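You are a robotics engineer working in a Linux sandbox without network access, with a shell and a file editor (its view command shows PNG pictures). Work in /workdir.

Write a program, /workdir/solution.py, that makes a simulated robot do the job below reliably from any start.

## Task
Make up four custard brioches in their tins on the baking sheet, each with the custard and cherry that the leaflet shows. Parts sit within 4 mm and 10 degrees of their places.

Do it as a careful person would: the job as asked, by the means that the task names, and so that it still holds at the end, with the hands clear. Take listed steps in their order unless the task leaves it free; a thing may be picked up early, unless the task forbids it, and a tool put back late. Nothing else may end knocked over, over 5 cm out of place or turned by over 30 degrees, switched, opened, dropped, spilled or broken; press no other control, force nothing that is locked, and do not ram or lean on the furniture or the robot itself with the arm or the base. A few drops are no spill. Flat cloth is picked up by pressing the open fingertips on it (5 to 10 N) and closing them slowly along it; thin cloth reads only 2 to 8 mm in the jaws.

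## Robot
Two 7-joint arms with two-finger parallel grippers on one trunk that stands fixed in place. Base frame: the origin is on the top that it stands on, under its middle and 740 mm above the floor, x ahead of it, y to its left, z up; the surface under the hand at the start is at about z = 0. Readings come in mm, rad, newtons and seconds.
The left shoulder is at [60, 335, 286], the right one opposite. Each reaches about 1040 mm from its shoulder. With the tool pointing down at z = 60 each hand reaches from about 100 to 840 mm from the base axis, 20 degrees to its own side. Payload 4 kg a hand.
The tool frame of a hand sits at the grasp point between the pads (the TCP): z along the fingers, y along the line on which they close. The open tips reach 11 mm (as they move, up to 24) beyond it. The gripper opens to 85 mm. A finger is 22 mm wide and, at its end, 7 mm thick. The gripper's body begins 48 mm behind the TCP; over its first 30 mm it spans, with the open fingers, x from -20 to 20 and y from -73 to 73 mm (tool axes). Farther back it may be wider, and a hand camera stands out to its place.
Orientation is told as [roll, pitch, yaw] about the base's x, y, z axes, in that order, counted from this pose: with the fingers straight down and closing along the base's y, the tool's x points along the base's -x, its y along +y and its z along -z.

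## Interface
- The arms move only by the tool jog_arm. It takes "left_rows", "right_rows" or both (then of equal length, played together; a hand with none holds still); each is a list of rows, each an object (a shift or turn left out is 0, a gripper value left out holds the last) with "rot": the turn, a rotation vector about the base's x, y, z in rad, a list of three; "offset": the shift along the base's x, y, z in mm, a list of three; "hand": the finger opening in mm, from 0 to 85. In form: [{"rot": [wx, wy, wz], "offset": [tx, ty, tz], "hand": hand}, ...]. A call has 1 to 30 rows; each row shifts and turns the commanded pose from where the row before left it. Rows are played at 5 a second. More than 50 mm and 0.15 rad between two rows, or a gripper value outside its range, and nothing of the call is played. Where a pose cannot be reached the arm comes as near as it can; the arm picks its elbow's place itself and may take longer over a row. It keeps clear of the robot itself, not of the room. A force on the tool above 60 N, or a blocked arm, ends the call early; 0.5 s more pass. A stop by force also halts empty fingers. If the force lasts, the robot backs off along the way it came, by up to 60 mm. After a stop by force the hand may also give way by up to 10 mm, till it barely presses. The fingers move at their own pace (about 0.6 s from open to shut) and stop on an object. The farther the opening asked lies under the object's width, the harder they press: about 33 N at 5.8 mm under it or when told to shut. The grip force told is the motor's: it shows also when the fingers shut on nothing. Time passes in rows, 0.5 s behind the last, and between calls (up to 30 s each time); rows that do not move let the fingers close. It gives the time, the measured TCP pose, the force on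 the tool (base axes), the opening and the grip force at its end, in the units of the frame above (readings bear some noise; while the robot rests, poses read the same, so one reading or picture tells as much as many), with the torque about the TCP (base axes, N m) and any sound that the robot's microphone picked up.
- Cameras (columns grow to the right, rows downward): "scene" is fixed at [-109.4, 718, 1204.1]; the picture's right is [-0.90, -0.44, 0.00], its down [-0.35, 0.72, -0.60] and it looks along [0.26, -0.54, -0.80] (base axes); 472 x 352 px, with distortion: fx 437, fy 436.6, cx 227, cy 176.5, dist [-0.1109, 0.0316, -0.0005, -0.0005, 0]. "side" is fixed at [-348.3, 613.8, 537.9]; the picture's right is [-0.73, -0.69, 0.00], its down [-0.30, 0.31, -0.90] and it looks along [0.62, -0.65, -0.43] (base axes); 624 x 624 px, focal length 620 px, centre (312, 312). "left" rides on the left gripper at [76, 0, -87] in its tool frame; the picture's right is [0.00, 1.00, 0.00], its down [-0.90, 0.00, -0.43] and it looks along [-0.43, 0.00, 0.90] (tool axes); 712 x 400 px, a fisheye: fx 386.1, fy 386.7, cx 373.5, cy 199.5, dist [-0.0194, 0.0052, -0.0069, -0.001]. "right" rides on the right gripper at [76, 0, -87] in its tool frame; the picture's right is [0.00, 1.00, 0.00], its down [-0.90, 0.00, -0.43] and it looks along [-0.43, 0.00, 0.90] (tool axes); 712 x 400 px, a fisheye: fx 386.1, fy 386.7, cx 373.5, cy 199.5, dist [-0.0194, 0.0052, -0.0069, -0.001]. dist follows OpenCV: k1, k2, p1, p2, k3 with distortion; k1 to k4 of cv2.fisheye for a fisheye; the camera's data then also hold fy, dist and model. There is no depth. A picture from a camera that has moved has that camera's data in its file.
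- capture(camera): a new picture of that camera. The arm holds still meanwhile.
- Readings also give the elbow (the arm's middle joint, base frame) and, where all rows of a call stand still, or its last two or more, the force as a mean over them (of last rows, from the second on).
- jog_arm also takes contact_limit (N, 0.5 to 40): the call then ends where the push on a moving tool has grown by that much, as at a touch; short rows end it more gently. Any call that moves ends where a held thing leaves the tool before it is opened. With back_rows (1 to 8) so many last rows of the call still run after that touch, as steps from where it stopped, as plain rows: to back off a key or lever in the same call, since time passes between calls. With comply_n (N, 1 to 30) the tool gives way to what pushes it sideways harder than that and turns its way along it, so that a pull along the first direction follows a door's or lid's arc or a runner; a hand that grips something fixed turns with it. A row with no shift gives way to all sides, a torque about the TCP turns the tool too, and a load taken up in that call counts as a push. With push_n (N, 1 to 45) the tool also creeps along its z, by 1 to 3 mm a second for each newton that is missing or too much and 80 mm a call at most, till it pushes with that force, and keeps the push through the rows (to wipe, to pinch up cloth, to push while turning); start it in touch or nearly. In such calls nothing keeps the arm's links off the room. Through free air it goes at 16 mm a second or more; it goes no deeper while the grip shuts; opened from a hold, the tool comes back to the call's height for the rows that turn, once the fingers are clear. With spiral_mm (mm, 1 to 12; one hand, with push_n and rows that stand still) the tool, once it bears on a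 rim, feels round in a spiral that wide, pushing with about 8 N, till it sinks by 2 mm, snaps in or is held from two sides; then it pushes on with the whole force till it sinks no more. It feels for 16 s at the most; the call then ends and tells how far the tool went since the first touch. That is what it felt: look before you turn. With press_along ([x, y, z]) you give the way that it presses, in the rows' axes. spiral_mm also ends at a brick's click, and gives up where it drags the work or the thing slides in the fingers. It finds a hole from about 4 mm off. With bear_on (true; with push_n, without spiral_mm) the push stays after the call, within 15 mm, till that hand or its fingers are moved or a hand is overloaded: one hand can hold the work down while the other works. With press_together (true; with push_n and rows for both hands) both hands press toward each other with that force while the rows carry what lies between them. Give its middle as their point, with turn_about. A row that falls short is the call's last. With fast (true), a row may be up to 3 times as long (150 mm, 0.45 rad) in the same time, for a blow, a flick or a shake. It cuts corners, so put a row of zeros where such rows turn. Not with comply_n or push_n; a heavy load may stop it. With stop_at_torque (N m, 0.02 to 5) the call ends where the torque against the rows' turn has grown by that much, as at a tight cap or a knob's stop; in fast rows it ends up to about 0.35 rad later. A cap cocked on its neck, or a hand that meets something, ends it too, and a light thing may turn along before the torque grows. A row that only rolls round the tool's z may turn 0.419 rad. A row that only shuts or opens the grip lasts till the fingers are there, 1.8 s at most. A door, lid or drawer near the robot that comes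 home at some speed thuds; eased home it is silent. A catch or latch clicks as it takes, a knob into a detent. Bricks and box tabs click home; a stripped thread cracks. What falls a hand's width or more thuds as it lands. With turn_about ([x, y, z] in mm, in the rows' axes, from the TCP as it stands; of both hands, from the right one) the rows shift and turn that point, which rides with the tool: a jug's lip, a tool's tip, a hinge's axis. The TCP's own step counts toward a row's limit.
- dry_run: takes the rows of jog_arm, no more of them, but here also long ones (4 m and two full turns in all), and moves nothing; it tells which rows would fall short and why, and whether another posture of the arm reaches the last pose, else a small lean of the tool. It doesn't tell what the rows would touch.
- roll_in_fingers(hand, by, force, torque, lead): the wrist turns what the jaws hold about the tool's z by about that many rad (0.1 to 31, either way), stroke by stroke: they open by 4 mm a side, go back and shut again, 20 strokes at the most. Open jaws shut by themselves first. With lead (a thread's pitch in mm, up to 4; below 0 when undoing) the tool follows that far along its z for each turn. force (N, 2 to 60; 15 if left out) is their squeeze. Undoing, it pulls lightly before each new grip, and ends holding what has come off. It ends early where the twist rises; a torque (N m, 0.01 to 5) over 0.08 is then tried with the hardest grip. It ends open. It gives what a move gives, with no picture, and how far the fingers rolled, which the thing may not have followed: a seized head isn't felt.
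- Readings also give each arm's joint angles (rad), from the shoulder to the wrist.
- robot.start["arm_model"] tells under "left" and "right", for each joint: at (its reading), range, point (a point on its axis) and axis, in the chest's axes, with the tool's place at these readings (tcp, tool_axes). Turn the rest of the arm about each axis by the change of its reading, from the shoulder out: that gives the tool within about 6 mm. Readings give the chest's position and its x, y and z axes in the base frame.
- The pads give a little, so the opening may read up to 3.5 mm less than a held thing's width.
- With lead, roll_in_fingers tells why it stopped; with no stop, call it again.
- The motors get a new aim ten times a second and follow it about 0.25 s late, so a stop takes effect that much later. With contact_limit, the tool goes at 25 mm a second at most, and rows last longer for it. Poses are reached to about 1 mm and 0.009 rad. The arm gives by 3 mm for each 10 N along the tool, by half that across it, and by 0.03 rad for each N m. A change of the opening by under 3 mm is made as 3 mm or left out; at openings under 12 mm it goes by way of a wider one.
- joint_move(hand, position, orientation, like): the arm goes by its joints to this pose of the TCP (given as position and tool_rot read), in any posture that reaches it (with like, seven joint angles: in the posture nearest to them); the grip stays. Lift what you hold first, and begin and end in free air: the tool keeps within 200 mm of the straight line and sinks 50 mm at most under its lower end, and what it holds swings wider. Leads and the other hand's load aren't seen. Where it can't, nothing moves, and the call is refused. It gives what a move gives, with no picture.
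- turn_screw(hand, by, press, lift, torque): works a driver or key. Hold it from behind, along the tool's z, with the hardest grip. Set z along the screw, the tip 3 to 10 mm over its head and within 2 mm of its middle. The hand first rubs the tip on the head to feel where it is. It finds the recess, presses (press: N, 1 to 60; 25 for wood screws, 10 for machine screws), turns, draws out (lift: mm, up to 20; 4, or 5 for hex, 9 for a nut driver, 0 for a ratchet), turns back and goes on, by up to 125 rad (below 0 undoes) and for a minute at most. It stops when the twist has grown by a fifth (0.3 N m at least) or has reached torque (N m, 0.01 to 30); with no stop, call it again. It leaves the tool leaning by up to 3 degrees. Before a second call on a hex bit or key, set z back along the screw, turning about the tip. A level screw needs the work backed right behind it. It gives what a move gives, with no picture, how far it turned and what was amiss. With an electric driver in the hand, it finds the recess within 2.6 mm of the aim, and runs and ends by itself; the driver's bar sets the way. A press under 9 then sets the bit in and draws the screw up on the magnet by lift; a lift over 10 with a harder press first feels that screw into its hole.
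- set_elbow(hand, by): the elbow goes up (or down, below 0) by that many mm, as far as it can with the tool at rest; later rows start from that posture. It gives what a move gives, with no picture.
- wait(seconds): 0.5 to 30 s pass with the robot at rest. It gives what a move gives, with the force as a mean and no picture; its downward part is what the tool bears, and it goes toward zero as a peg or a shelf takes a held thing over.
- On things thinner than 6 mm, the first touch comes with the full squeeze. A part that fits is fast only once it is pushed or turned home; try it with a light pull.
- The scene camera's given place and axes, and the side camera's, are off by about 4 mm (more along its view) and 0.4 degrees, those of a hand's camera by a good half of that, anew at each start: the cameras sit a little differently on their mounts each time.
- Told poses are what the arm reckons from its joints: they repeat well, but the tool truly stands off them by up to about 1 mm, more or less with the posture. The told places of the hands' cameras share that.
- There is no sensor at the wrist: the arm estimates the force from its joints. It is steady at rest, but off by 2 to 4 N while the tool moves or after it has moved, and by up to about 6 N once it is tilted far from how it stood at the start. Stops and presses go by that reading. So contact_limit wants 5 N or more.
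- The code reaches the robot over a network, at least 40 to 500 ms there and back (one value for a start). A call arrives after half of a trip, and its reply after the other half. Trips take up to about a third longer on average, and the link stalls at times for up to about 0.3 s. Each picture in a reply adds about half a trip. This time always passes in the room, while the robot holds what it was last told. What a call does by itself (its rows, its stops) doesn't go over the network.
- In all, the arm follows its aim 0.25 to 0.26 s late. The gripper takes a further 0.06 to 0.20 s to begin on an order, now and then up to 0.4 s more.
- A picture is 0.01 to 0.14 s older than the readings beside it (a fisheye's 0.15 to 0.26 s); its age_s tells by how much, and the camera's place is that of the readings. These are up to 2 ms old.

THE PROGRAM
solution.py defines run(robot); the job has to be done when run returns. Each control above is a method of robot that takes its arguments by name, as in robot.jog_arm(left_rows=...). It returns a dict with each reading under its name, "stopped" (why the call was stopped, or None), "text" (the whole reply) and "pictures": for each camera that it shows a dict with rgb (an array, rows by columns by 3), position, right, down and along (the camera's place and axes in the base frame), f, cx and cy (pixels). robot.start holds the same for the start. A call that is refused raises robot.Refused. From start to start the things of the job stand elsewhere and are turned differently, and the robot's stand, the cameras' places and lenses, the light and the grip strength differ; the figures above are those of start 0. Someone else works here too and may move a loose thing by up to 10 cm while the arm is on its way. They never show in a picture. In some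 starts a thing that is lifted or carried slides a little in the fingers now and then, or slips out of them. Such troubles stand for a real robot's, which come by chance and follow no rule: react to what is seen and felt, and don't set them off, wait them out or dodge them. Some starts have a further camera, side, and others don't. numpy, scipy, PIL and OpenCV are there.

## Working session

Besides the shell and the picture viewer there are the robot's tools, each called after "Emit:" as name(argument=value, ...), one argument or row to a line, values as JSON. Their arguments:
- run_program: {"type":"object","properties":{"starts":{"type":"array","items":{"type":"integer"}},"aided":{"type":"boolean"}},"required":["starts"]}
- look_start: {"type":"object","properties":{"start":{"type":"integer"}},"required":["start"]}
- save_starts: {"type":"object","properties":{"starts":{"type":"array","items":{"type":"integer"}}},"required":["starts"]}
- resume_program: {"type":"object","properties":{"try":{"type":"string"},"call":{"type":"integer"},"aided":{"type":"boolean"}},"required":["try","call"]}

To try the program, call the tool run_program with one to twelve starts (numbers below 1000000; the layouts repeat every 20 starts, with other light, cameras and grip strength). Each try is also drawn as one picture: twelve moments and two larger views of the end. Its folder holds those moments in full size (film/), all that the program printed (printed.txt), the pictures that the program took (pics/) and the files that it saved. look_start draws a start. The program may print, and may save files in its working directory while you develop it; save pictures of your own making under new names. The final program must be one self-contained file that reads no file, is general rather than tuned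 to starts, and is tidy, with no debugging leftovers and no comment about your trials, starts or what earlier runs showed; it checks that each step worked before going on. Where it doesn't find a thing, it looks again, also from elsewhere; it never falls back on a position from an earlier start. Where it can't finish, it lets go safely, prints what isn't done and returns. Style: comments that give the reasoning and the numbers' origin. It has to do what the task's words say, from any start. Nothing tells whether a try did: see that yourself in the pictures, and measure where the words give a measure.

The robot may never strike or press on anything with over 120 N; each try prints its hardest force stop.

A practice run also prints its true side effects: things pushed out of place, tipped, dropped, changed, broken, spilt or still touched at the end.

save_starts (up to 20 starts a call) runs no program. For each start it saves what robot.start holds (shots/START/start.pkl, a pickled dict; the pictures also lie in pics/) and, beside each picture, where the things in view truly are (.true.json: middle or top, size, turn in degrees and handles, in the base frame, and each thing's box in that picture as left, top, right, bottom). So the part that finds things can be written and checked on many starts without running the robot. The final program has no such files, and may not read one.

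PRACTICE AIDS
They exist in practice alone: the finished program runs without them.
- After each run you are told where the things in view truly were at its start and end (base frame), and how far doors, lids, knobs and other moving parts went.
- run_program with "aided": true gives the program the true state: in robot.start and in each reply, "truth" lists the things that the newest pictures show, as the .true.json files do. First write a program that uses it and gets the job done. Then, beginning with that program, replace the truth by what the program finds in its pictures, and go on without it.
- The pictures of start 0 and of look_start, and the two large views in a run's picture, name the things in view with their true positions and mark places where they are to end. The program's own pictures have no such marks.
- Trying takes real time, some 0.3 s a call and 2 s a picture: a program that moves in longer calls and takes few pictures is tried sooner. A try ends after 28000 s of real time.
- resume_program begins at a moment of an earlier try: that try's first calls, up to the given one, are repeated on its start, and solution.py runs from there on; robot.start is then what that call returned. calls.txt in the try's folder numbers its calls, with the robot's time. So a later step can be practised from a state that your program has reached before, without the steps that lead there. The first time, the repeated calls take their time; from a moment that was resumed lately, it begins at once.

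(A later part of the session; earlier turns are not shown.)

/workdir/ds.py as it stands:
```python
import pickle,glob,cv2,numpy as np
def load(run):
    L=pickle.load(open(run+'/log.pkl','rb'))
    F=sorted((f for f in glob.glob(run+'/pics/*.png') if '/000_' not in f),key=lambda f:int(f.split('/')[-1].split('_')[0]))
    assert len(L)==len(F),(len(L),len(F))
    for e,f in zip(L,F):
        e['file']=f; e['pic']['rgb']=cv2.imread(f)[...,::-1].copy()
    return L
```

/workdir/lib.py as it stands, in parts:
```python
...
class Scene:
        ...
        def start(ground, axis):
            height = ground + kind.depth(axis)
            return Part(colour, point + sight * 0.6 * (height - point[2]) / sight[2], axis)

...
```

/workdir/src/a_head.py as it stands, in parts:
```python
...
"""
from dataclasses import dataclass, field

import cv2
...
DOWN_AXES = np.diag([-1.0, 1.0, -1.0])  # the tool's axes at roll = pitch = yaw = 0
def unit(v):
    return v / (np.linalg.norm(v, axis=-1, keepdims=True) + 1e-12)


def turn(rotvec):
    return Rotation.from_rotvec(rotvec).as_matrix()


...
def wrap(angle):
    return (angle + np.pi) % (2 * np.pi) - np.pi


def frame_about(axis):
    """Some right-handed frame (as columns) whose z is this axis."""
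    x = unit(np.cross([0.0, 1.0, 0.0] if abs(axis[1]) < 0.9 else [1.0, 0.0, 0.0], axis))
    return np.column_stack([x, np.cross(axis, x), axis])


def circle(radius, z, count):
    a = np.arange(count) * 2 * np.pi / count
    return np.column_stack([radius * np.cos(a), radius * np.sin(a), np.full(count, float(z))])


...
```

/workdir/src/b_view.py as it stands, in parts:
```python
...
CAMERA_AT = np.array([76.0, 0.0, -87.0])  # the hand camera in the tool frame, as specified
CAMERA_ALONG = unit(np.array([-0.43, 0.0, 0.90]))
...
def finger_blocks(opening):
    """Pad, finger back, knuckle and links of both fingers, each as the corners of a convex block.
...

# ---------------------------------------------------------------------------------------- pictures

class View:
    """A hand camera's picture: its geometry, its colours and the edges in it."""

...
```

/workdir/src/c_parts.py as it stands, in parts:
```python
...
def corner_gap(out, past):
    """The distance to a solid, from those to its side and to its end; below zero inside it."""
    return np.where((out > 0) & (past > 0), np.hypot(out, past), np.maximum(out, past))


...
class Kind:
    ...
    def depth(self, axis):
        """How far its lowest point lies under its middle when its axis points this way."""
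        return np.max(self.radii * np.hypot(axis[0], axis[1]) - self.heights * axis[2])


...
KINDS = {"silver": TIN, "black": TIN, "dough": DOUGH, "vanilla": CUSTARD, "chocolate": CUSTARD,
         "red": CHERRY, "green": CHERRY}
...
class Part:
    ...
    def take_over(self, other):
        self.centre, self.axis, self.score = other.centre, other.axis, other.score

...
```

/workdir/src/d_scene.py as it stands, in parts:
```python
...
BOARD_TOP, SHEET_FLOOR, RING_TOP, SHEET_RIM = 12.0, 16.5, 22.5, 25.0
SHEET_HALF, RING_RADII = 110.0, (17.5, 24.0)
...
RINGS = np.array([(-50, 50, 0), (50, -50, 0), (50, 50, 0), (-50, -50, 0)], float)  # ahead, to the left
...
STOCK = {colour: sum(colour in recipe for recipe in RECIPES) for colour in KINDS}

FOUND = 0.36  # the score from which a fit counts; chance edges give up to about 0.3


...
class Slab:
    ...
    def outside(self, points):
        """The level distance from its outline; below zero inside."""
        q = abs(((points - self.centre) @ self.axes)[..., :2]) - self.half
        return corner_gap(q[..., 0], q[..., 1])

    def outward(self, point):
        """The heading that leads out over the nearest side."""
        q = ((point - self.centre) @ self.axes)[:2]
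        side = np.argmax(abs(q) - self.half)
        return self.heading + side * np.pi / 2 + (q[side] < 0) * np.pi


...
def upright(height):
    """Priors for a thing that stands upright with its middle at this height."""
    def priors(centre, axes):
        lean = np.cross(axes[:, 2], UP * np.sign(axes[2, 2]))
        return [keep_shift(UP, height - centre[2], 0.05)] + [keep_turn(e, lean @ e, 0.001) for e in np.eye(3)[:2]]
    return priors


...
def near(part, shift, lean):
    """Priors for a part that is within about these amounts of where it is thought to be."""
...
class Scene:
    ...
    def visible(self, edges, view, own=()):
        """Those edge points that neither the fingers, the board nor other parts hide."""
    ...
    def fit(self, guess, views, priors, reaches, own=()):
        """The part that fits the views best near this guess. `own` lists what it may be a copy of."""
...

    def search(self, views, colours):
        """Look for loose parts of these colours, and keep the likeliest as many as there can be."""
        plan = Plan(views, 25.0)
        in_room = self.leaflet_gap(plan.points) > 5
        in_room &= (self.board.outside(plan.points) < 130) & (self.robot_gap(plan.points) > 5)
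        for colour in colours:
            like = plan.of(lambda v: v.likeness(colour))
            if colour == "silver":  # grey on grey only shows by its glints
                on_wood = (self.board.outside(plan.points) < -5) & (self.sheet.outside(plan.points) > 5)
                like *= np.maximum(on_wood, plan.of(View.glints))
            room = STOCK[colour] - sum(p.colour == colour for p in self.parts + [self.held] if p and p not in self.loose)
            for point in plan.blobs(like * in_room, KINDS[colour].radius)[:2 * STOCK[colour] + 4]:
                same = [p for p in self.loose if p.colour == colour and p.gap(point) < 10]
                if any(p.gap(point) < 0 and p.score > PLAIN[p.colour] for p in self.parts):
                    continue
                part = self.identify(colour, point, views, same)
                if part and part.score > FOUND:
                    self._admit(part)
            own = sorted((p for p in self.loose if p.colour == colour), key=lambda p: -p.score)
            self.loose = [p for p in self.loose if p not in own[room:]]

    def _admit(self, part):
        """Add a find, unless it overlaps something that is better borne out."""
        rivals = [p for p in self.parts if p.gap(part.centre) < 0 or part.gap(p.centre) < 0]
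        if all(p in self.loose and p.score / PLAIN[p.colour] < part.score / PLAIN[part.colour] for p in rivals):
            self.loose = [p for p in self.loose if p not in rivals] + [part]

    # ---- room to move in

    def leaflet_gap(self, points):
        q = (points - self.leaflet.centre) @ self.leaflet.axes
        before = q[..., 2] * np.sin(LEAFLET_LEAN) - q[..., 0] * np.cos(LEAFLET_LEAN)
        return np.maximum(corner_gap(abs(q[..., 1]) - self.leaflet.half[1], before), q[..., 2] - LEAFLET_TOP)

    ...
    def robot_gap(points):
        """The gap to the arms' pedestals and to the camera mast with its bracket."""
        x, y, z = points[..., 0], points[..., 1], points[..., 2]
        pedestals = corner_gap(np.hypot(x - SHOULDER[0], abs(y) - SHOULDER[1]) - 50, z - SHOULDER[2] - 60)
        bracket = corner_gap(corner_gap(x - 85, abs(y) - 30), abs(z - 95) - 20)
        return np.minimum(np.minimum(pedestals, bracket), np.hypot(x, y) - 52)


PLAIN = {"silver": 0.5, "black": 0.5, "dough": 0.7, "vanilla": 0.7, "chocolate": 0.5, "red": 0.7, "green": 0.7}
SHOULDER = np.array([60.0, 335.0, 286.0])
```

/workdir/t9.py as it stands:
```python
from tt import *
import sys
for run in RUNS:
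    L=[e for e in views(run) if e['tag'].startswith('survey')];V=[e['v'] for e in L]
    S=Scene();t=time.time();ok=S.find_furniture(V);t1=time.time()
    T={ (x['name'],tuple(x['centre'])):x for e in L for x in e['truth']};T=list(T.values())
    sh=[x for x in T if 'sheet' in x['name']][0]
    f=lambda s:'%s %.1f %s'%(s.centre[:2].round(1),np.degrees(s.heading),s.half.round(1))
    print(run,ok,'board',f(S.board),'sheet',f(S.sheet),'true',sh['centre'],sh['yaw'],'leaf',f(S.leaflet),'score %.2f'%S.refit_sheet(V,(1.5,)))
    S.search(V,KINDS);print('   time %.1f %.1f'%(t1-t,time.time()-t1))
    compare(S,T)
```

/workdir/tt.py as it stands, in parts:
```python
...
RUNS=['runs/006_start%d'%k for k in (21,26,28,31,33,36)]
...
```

```bash
cd /workdir && python3 - <<'E'
import pickle,numpy as np
S=pickle.load(open('shots/0/start.pkl','rb'))
for h in('left','right'):
    m=S['arm_model'][h]
    for k in m: print(h,k,m[k])
import ds
L=ds.load('runs/005_start10')
for e in L[::5]:
    h=e['cam'];r=e['r'];print(h,e['pose'].round(2).tolist(),r[h+'_joint angles'],r[h+'_elbow'],r.get(h+" joints allow a turn about the tool's z of"))
E
```

```text
left at [-0.00175, 0.39357, -0.74491, 1.41284, 0.26459, 1.43623, 2.40227]
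left range [[-3.05433, 3.05433], [-2.19911, 2.19911], [-3.05433, 3.05433], [0.03491, 2.53073], [-3.05433, 3.05433], [-2.04204, 2.04204], [-3.05433, 3.05433]]
left point [[60.0, 330.0, -128.3], [60.0, 335.4, 0.0], [140.7, 341.9, 194.3], [217.4, 337.3, 390.3], [366.0, 193.4, 364.2], [443.4, 122.5, 350.1], [443.3, 122.1, 182.6]]
left axis [[0.0, 0.0, -1.0], [-0.0017, 1.0, 0.0], [0.3836, 0.0007, 0.9235], [0.6247, 0.7363, -0.26], [0.732, -0.6682, -0.1332], [0.6741, 0.7387, -0.0009], [0.0001, -0.0013, -1.0]]
left slides [False, False, False, False, False, False, False]
left tcp [443.3, 121.9, 40.6]
left tool_axes [[-1.0, 0.0003, -0.0001], [0.0003, 1.0, -0.0013], [0.0001, -0.0013, -1.0]]
right at [-0.76201, 0.59446, -1.46067, 1.52158, 0.59184, 1.54863, 2.45271]
right range [[-3.05433, 3.05433], [-2.19911, 2.19911], [-3.05433, 3.05433], [0.03491, 2.53073], [-3.05433, 3.05433], [-2.04204, 2.04204], [-3.05433, 3.05433]]
right point [[60.0, -330.0, -128.3], [56.3, -333.9, 0.0], [137.1, -419.8, 174.3], [219.1, -497.1, 352.2], [376.5, -360.3, 351.4], [458.0, -292.7, 349.2], [458.3, -292.6, 181.7]]
right axis [[0.0, 0.0, 1.0], [0.6903, 0.7235, 0.0], [-0.4052, 0.3866, -0.8284], [-0.5199, 0.6479, 0.5567], [-0.771, -0.6364, 0.0207], [-0.6366, 0.7712, -0.0013], [-0.0019, 0.0, 1.0]]
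right slides [False, False, False, False, False, False, False]
right tcp [458.5, -292.6, 39.7]
right tool_axes [[-1.0, -0.0012, -0.0019], [-0.0012, 1.0, 0.0], [0.0019, 0.0, -1.0]]
left [503.0, 242.0, 91.0, 0.0, 0.0] [-0.419, 0.887, -1.042, 1.77, 0.888, 1.035, 2.175] [350.8, 469.2, 556.0] [1.047, -6.283]
left [295.0, -100.0, 108.0, 0.0, 0.0] [0.532, 0.869, -0.953, 1.627, 0.792, 1.073, 1.421] [338.2, 175.1, 561.0] [1.92, -5.934]
left [395.0, -200.0, 48.0, 0.0, 0.0] [0.641, 1.206, -0.991, 1.063, 0.949, 1.295, 1.637] [379.1, 102.9, 441.2] [1.396, -5.585]
left [395.0, -100.0, 68.0, 0.0, 0.0] [0.372, 1.138, -1.157, 1.436, 1.065, 1.258, 1.506] [417.1, 201.1, 467.2] [1.571, -5.934]
left [295.0, -200.0, 146.0, 0.0, 0.0] [0.695, 1.033, -1.108, 1.204, 0.897, 1.395, 1.435] [341.0, 108.0, 506.0] [1.745, -5.585]
left [352.0, 241.0, 55.0, 0.0, 0.0] [-0.545, 1.103, -1.428, 2.279, 1.288, 1.169, 1.499] [373.1, 532.8, 480.8] [1.571, -6.283]
left [200.57, 197.0, 99.54, 0.0, 0.2] [-0.36, 0.841, -1.477, 2.426, 0.864, 0.935, 1.386] [346.1, 449.0, 571.1] [2.443, -6.283]
left [398.1, -196.5, 110.0, 0.0, 0.2] [0.611, 1.232, -1.124, 0.822, 0.827, 1.541, 1.815] [389.0, 110.9, 430.9] [1.222, -5.236]
right [394.5, -100.1, 62.9, 0.0, 0.0] [1.299, 0.846, 1.1, 1.998, -0.965, 0.946, -2.826] [154.2, -25.1, 560.0] [0.349, -6.283]
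right [295.0, -200.0, 81.0, 0.0, 0.0] [1.443, 0.77, 1.438, 2.417, -1.038, 0.93, -2.405] [108.0, -35.9, 583.9] [0.873, -6.283]
right [295.0, -100.0, 145.0, 0.0, 0.0] [1.763, 0.78, 1.581, 2.154, -0.866, 1.176, -2.896] [14.0, -32.9, 581.1] [0.524, -6.283]
right [234.29, -462.0, 44.75, 0.0, 0.15] [0.122, 0.632, 0.937, 2.485, -0.86, 0.539, -1.595] [312.0, -307.0, 622.0] [1.92, -6.283]
right [500.0, -436.0, 90.0, 0.0, 0.0] [0.382, 0.803, 1.0, 1.824, -0.813, 0.984, -2.169] [347.9, -223.0, 574.0] [1.047, -6.283]
right [395.0, -100.0, 136.0, 0.0, 0.0] [1.386, 0.742, 1.251, 1.932, -0.806, 1.094, -2.93] [122.1, -48.0, 592.1] [0.349, -6.283]
right [295.0, -200.0, 76.0, 0.0, 0.0] [1.361, 0.644, 1.236, 2.421, -0.981, 0.754, -2.512] [122.9, -80.2, 618.8] [0.873, -6.283]
right [295.97, -100.0, 109.48, 0.0, 0.05] [1.642, 0.808, 1.428, 2.164, -0.929, 1.127, -2.85] [49.0, -22.1, 571.9] [0.524, -6.283]
right [398.87, -200.0, 140.11, 0.0, 0.2] [1.08, 0.775, 1.25, 1.881, -0.728, 1.304, -2.688] [209.2, -70.9, 582.0] [0.873, -6.283]
right [244.82, -330.0, 39.89, 0.0, 0.25] [0.716, 0.742, 1.042, 2.484, -0.901, 0.74, -2.047] [283.1, -147.0, 592.0] [1.745, -6.283]
right [300.0, -395.0, 85.5, 0.0, 0.0] [0.522, 0.471, 1.063, 2.466, -0.799, 0.588, -1.944] [234.1, -239.8, 658.1] [1.92, -6.283]
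right [295.0, -200.0, 149.5, 0.0, 0.0] [1.632, 0.511, 1.555, 2.32, -0.656, 0.929, -2.787] [59.0, -118.0, 649.9] [1.047, -6.283]
```

```bash
cd /workdir
python3 - <<'E'
s=open('/workdir/src/a_head.py').read()
s=s.replace("from dataclasses import dataclass, field\n","import heapq\nimport itertools\nfrom dataclasses import dataclass\nfrom functools import lru_cache\n")
s=s.replace('''def frame_about(axis):''','''def heading_of(v):
    return np.arctan2(v[1], v[0])


def frame_about(axis):''')
open('/workdir/src/a_head.py','w').write(s)

s=open('/workdir/src/b_view.py').read()
s=s.replace('''

# ---------------------------------------------------------------------------------------- pictures
''','''

@lru_cache(None)
def hand_cloud(opening):
    """Points all over the hand in the tool frame, and the extra room that each of them is given.

    The blocks behind the fingers are traced from side views and so are known less well.
    """
    def box(x, y, z):
        return np.array(list(itertools.product(x, y, z)), float)

    camera = CAMERA_AT + box((-14, 14), (-14, 14), (-28, 1)) @ turn([0, np.arcsin(CAMERA_ALONG[0]), 0]).T
    blocks = [(block, 0.0 if k < 4 else 1.5) for k, block in enumerate(finger_blocks(opening))]
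    blocks += [(block, 5.0) for block in (
        box((-20, 20), (-70, 70), (-98, -55)),  # the body with its links
        box((-62, 40), (-25, 25), (-130, -85)),  # its base with the plug
        np.vstack([circle(47, -110, 8), circle(47, -330, 8)]),  # the wrist
        box((30, 82), (-45, 45), (-165, -140)),  # the wrist's own sensor bar
        camera)]
    points, extra = [], []
    for block, margin in blocks:
        cell = 4.0 + 2 * margin
        filled = np.vstack([np.linspace(a, b, int(np.linalg.norm(a - b) / cell) + 2)
                            for a, b in itertools.combinations(block, 2)])
        filled = np.vstack([block, filled[np.unique(np.round(filled / cell), axis=0, return_index=True)[1]]])
        points.append(filled), extra.append(np.full(len(filled), margin))
    return np.vstack(points), np.concatenate(extra)


# ---------------------------------------------------------------------------------------- pictures
''')
open('/workdir/src/b_view.py','w').write(s)

s=open('/workdir/src/d_scene.py').read()
s=s[:s.index("\n\nPLAIN = {")]
s=s.replace('''FOUND = 0.36  # the score from which a fit counts; chance edges give up to about 0.3
''','''SHOULDER = np.array([60.0, 335.0, 286.0])

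FOUND = 0.36  # the score from which a fit counts; chance edges give up to about 0.3
# The score that a part in plain sight reaches; dark and mirroring ones show fewer of their edges.
PLAIN = {"silver": 0.5, "black": 0.5, "chocolate": 0.5, "dough": 0.7, "vanilla": 0.7, "red": 0.7, "green": 0.7}
''')
s=s.replace('''    def search(self, views, colours):''','''    def track(self, part, views):
        """The part as these views show it, taking it to rest in the same way as before."""
        kind = part.kind
        ground = min((0.0, BOARD_TOP, SHEET_FLOOR), key=lambda g: abs(part.centre[2] - kind.depth(part.axis) - g))
        if abs(part.axis[2]) > 0.999:
            priors = upright(part.centre[2])
        elif abs(part.centre[2] - kind.depth(part.axis) - ground) < 2:
            priors = resting(kind, ground, part.tilt, 0.05)
        else:
            priors = near(part, (5, 5, 1), 0.1)
        return self.fit(part, views, priors, (0.3 * kind.radius + 2, 4, 3, 2, 1.5, 1.5), [part])

    def in_plain_view(self, part, view):
        if np.linalg.norm(part.centre - view.eye) > 270 or unit(view.eye - part.centre)[2] < 0.3:
            return False
        edges = part.edges(view)
        return len(self.visible(edges, view, [part]).points) > 0.7 * len(edges.points)

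    def refresh(self, views):
        """Check the loose parts that these views show well, and look for those that aren't there."""
        doubtful = set()
        for part in self.loose:
            showing = [view for view in views if self.in_plain_view(part, view)]
            if showing:
                now = self.track(part, showing)
                part.score = now.score
                if now.score > 0.8 * PLAIN[part.colour]:
                    part.take_over(now)
                if now.score < PLAIN[part.colour]:
                    doubtful.add(part.colour)
        doubtful |= {p.colour for p in self.loose if p.score < FOUND} | {c for c in KINDS if self.lacking(c) > 0}
        if doubtful:
            self.search(views, [colour for colour in KINDS if colour in doubtful])

    def lacking(self, colour):
        return STOCK[colour] - sum(part.colour == colour for part in self.parts + [self.held] if part)

    def search(self, views, colours):''')
s=s.replace('''            room = STOCK[colour] - sum(p.colour == colour for p in self.parts + [self.held] if p and p not in self.loose)
''','')
s=s.replace('''            self.loose = [p for p in self.loose if p not in own[room:]]
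''','''            surplus = own[len(own) + self.lacking(colour):]
            self.loose = [p for p in self.loose if p not in surplus]
''')
s=s.replace('''        """Add a find, unless it overlaps something that is better borne out."""
        rivals = [p for p in self.parts if p.gap(part.centre) < 0 or part.gap(p.centre) < 0]
        if all(p in self.loose and p.score / PLAIN[p.colour] < part.score / PLAIN[part.colour] for p in rivals):
            self.loose = [p for p in self.loose if p not in rivals] + [part]
''','''        """Add a find, unless it overlaps something that is better borne out."""
        rivals = [p for p in self.parts if p.gap(part.centre) < 0 or part.gap(p.centre) < 0]
        if all(p in self.loose and p.score / PLAIN[p.colour] < part.score / PLAIN[part.colour] for p in rivals):
            same = [p for p in rivals if p.colour == part.colour][:1]
            self.loose = [p for p in self.loose if p not in rivals] + (same or [part])
            self.loose[-1].take_over(part)
''')
s+='''
    def gap(self, points, extra=0.0, ignore=()):
        """The least room that any of these points has, less its `extra`."""
        z = points[:, 2]
        gaps = np.minimum(np.minimum(self.leaflet_gap(points), self.robot_gap(points)), z)
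        low = z < 130  # a finished brioche is 81 high
        if low.any():
            p, z, on_sheet = points[low], z[low], self.sheet.outside(points[low])
            from_ring = np.hypot(*(abs(((p - self.sheet.centre) @ self.sheet.axes)[:, :2]) - abs(RINGS[0, :2])).T)
            solids = [gaps[low], corner_gap(self.board.outside(p), z - BOARD_TOP),
                      corner_gap(on_sheet, z - SHEET_FLOOR), corner_gap(abs(on_sheet + 4) - 4, z - SHEET_RIM),
                      corner_gap(abs(from_ring - np.mean(RING_RADII)) - np.ptp(RING_RADII) / 2, z - RING_TOP)]
            first, last = p.min(axis=0) - 70, p.max(axis=0) + 70
            solids += [part.gap(p) for part in self.parts
                       if part not in ignore and np.all((part.centre > first) & (part.centre < last))]
            gaps[low] = np.min(solids, axis=0)
        return np.min(gaps - extra)
'''
open('/workdir/src/d_scene.py','w').write(s)
E
cat > src/e_arm.py <<'E'


# ---------------------------------------------------------------------------------------- the arms
#
# A pose is (x, y, z, yaw, pitch) of the TCP. With no roll the jaws always close along a level line,
# so whatever they hold can be tipped by the pitch alone. Pitch above 0 brings the camera uppermost.

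WRIST, UPPER_ARM, FOREARM = 309.5, 420.8, 314.3  # from robot.start["arm_model"]


class Setback(Exception):
    """A step has not worked; the job takes stock and tries again."""


def attitude(pose):
    c, s, cp, sp = np.cos(pose[3]), np.sin(pose[3]), np.cos(pose[4]), np.sin(pose[4])
    return np.array([[c * cp, -s, c * sp], [s * cp, c, s * sp], [-sp, 0, cp]]) @ DOWN_AXES


def pose_with(local, point, yaw, pitch):
    """The pose that puts this point of the tool frame at that point of the room."""
    pose = np.array([0, 0, 0, yaw, pitch], float)
    pose[:3] = point - attitude(pose) @ local
    return pose


def shifted(pose, by):
    return pose + [*by, 0, 0]


def spaced(poses, step):
    """The line through these poses in rows of at most `step` mm and 0.13 rad, the first left out."""
    rows = []
    for a, b in zip(poses, poses[1:]):
        count = int(np.ceil(max(np.linalg.norm((b - a)[:3]) / step, np.linalg.norm((b - a)[3:]) / 0.13, 1)))
        rows += list(np.linspace(a, b, count + 1)[1:])
    return rows


class Arm:
    def __init__(self, robot, readings, name):
        self.robot, self.readings, self.name = robot, readings, name
        self.side = 1 if name == "left" else -1
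        self.shoulder = SHOULDER * [1, self.side, 1]
        self.rest = np.array([340, 570 * self.side, 200, 0.5 * self.side, 0])  # out of the other's way
        self.mount = np.zeros(6)
        self.yaw = 0.0  # the yaw last asked for: readings alone don't tell a half turn from its opposite

    def reading(self, what):
        return np.array(self.readings[f"{self.name}_{what}"], float)

    @property
    def axes(self):
        return Rotation.from_euler("xyz", self.reading("tool_rot")).as_matrix() @ DOWN_AXES

    @property
    def pose(self):
        axes = self.axes
        yaw = self.yaw + wrap(heading_of(axes[:, 1]) - np.pi / 2 - self.yaw)
        return np.array([*self.reading("position"), yaw, np.arctan2(axes[2, 0], -axes[2, 2])])

    @property
    def opening(self):
        return float(np.clip(self.reading("grip_width"), 0, 85))

    @property
    def grips(self):
        return self.reading("grip_force") > 0.6  # empty jaws that have stopped read 0.3 N at most

    @property
    def resting(self):
        return np.linalg.norm((self.pose - self.rest)[:3]) < 30

    @property
    def elbow_out(self):
        """The posture that `reaches` describes: upper arm leaning forward, elbow to the outside."""
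        joints = self.reading("joint angles")
        return joints[1] > 0.1 and joints[2] < 0.2

    def wrist(self, pose):
        return pose[:3] - WRIST * attitude(pose)[:, 2] - self.shoulder

    def reaches(self, pose):
        """A quick estimate, to sort out poses before dry_run is asked."""
        wrist = self.wrist(pose)
        span = np.linalg.norm(wrist)
        if not 252 < span < 708:  # the elbow's range, with a little to spare
            return False
        # Were the upper arm to pass the vertical, the shoulder would spin round onto its stop.
        rise = np.arcsin(wrist[2] / span) + np.arccos((UPPER_ARM ** 2 + span ** 2 - FOREARM ** 2) / (2 * UPPER_ARM * span))
        # The last joint leaves about 1 rad of turn inward from the arm's heading and 4 outward.
        return rise < 1.48 and -1.15 < self.side * (pose[3] - heading_of(wrist)) < 4.0

    def across(self, start, goal):
        """Poses from one to the other. The wrist goes straight, but bends out round the shoulder."""
        a, b = self.wrist(start)[:2], self.wrist(goal)[:2]
        nearest = min(np.linalg.norm(a), np.linalg.norm(b), 320)
        count = int(max(np.linalg.norm(b - a) / 30, np.linalg.norm((goal - start)[:3]) / 30,
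                        np.linalg.norm((goal - start)[3:]) / 0.12)) + 2
        poses = np.linspace(start, goal, count)
        for pose, wrist in zip(poses, np.linspace(a, b, count)):
            pose[:2] += wrist * max(1, nearest / np.linalg.norm(wrist)) - self.wrist(pose)[:2]
        return poses

    def rows(self, poses):
        """Rows count from the pose as read, so that what was missed before is made up."""
        rows, at, axes = [], self.reading("position"), self.axes
        for pose in poses:
            turned = attitude(pose)
            rows.append({"offset": (pose[:3] - at).tolist(),
                         "rot": Rotation.from_matrix(turned @ axes.T).as_rotvec().tolist()})
            at, axes = pose[:3], turned
        return rows

    def jog(self, rows, **options):
        self.readings.update(self.robot.jog_arm(**{f"{self.name}_rows": rows}, **options))
        return self.readings["stopped"]

    def can_follow(self, poses):
        some = [poses[k] for k in np.unique(np.linspace(0, len(poses) - 1, 30).round().astype(int))]
        try:
            return "fall short" not in self.robot.dry_run(**{f"{self.name}_rows": self.rows(some)})["text"]
        except self.robot.Refused:
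            return False

    def follow(self, poses, step=40, opening=None, **options):
        """Go through these poses and come to rest. Tells whether the last one was reached."""
        ahead = spaced([self.pose, *poses, poses[-1]], step)
        while ahead:
            now, ahead = ahead[:29], ahead[29:]
            rows = self.rows(spaced([self.pose, now[0]], step + 8)[:-1] + now)[:30]
            if opening is not None:
                rows[0]["hand"] = float(opening)
            stopped = self.jog(rows, **options)
            if stopped:
                self.yaw = min(now, key=lambda p: np.linalg.norm(p[:3] - self.reading("position")))[3]
                return False
            self.yaw = now[-1][3]
            if np.linalg.norm((self.pose - now[-1]) * [1, 1, 1, 100, 100]) > 12:
                return False
        return True

    def trim(self, pose):
        """Take out the last millimetre that a long move leaves."""
        for _ in range(2):
            if np.linalg.norm((self.pose - pose)[:3]) > 0.4:
                self.follow([pose])

    def set_opening(self, opening):
        self.jog([{"hand": float(opening)}, {}])

    def look(self):
        picture = self.robot.capture(camera=self.name)["pictures"][self.name]
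        return View(picture, self.reading("position"), self.axes, self.opening, self.mount)

    def turn_elbow_out(self):
        """From the resting pose, which is well clear of everything, change to the usual posture."""
        like = [-1.5, 0.8, -1.3, 2.0, 0.8, 1.2, 2.1]  # the joints at the resting pose in that posture
        try:
            self.readings.update(self.robot.joint_move(hand=self.name, position=self.rest[:3].tolist(),
                                                       orientation=[0.0, 0.0, float(self.rest[3])], like=like))
            self.yaw = self.rest[3]
        except self.robot.Refused:
            pass  # the other postures work too, with less reach
E
cat > src/x_log.py <<'E'


# ======================= dev only =======================
import pickle, time, traceback
LOGF=open('log.txt','w')
def log(*a):
    print(*a,file=LOGF); LOGF.flush()
def rr(v,n=1): return np.round(np.array(v,float),n).tolist()
class Proxy:
    def __init__(s,robot):
        s.r=robot; s.start=robot.start; s.Refused=robot.Refused; s.last=dict(robot.start); s.log=[]; s.truth=robot.start.get('truth'); s.n=0; s.tag=''
    def __getattr__(s,name):
        f=getattr(s.r,name)
        def g(**k):
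            s.n+=1
            try: r=f(**k)
            except s.Refused as e:
                log('   REFUSED',name,e); raise
            if name=='capture':
                h=k['camera'];p=r['pictures'][h]; s.truth=r.get('truth')
                s.log.append({'cam':h,'tag':s.tag,'n':s.n,'pic':{a:v for a,v in p.items() if a!='rgb'},'r':{a:v for a,v in s.last.items() if a not in('pictures','text','truth','arm_model')},'truth':r.get('truth'),'pose':np.zeros(5)})
                pickle.dump(s.log,open('log.pkl','wb'))
            elif name=='dry_run':
                if 'fall short' in r['text']: log('   #%d dry:'%s.n,r['text'][:200])
            else:
                s.last.update(r)
                extra=[l for l in r['text'].split('\n') if 'sound' in l.lower() or 'heard' in l.lower() or 'short' in l.lower()]
                if r['stopped'] or extra: log('   #%d %s STOP'%(s.n,name),r['stopped'],extra)
            return r
        return g
E
cat > src/x_survey.py <<'E'
def run(robot):
    P=Proxy(robot); R=dict(robot.start); arms=[Arm(P,R,n) for n in('left','right')]
    def together(goals):
        n=max(len(spaced([a.pose,g],45)) for a,g in zip(arms,goals))
        R.update(P.jog_arm(**{a.name+'_rows':a.rows(list(np.linspace(a.pose,g,n+1)[1:])+[g]) for a,g in zip(arms,goals)}))
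        for a,g in zip(arms,goals): a.yaw=g[3]; log(a.name,rr(g,2),rr(a.pose-g,2),rr(a.reading('joint angles'),2))
    for a in arms:
        log('start',a.name,rr(a.reading('joint angles'),2),a.elbow_out)
    for a in arms:
        if not a.elbow_out:
            a.follow([a.rest]); a.turn_elbow_out(); log('reset',a.name,rr(a.pose,2),rr(a.reading('joint angles'),2),R['time_s'])
    P.tag='survey'
    for x,z,p,ys in((442,227,.25,(50,260,470)),(271,219,.445,(470,260,50))):
        for y in ys:
            together([np.array([x,y,z,0,p]),np.array([x,y-630,z,0,p])])
            for a in arms: a.look()
    together([a.rest for a in arms])
    print(R['time_s'],[a.elbow_out for a in arms])
E
cat src/[a-w]_*.py src/x_log.py src/x_survey.py > solution.py && python3 -c "import solution; print(len(solution.hand_cloud(85)[0]))"
```

```text
1882
```

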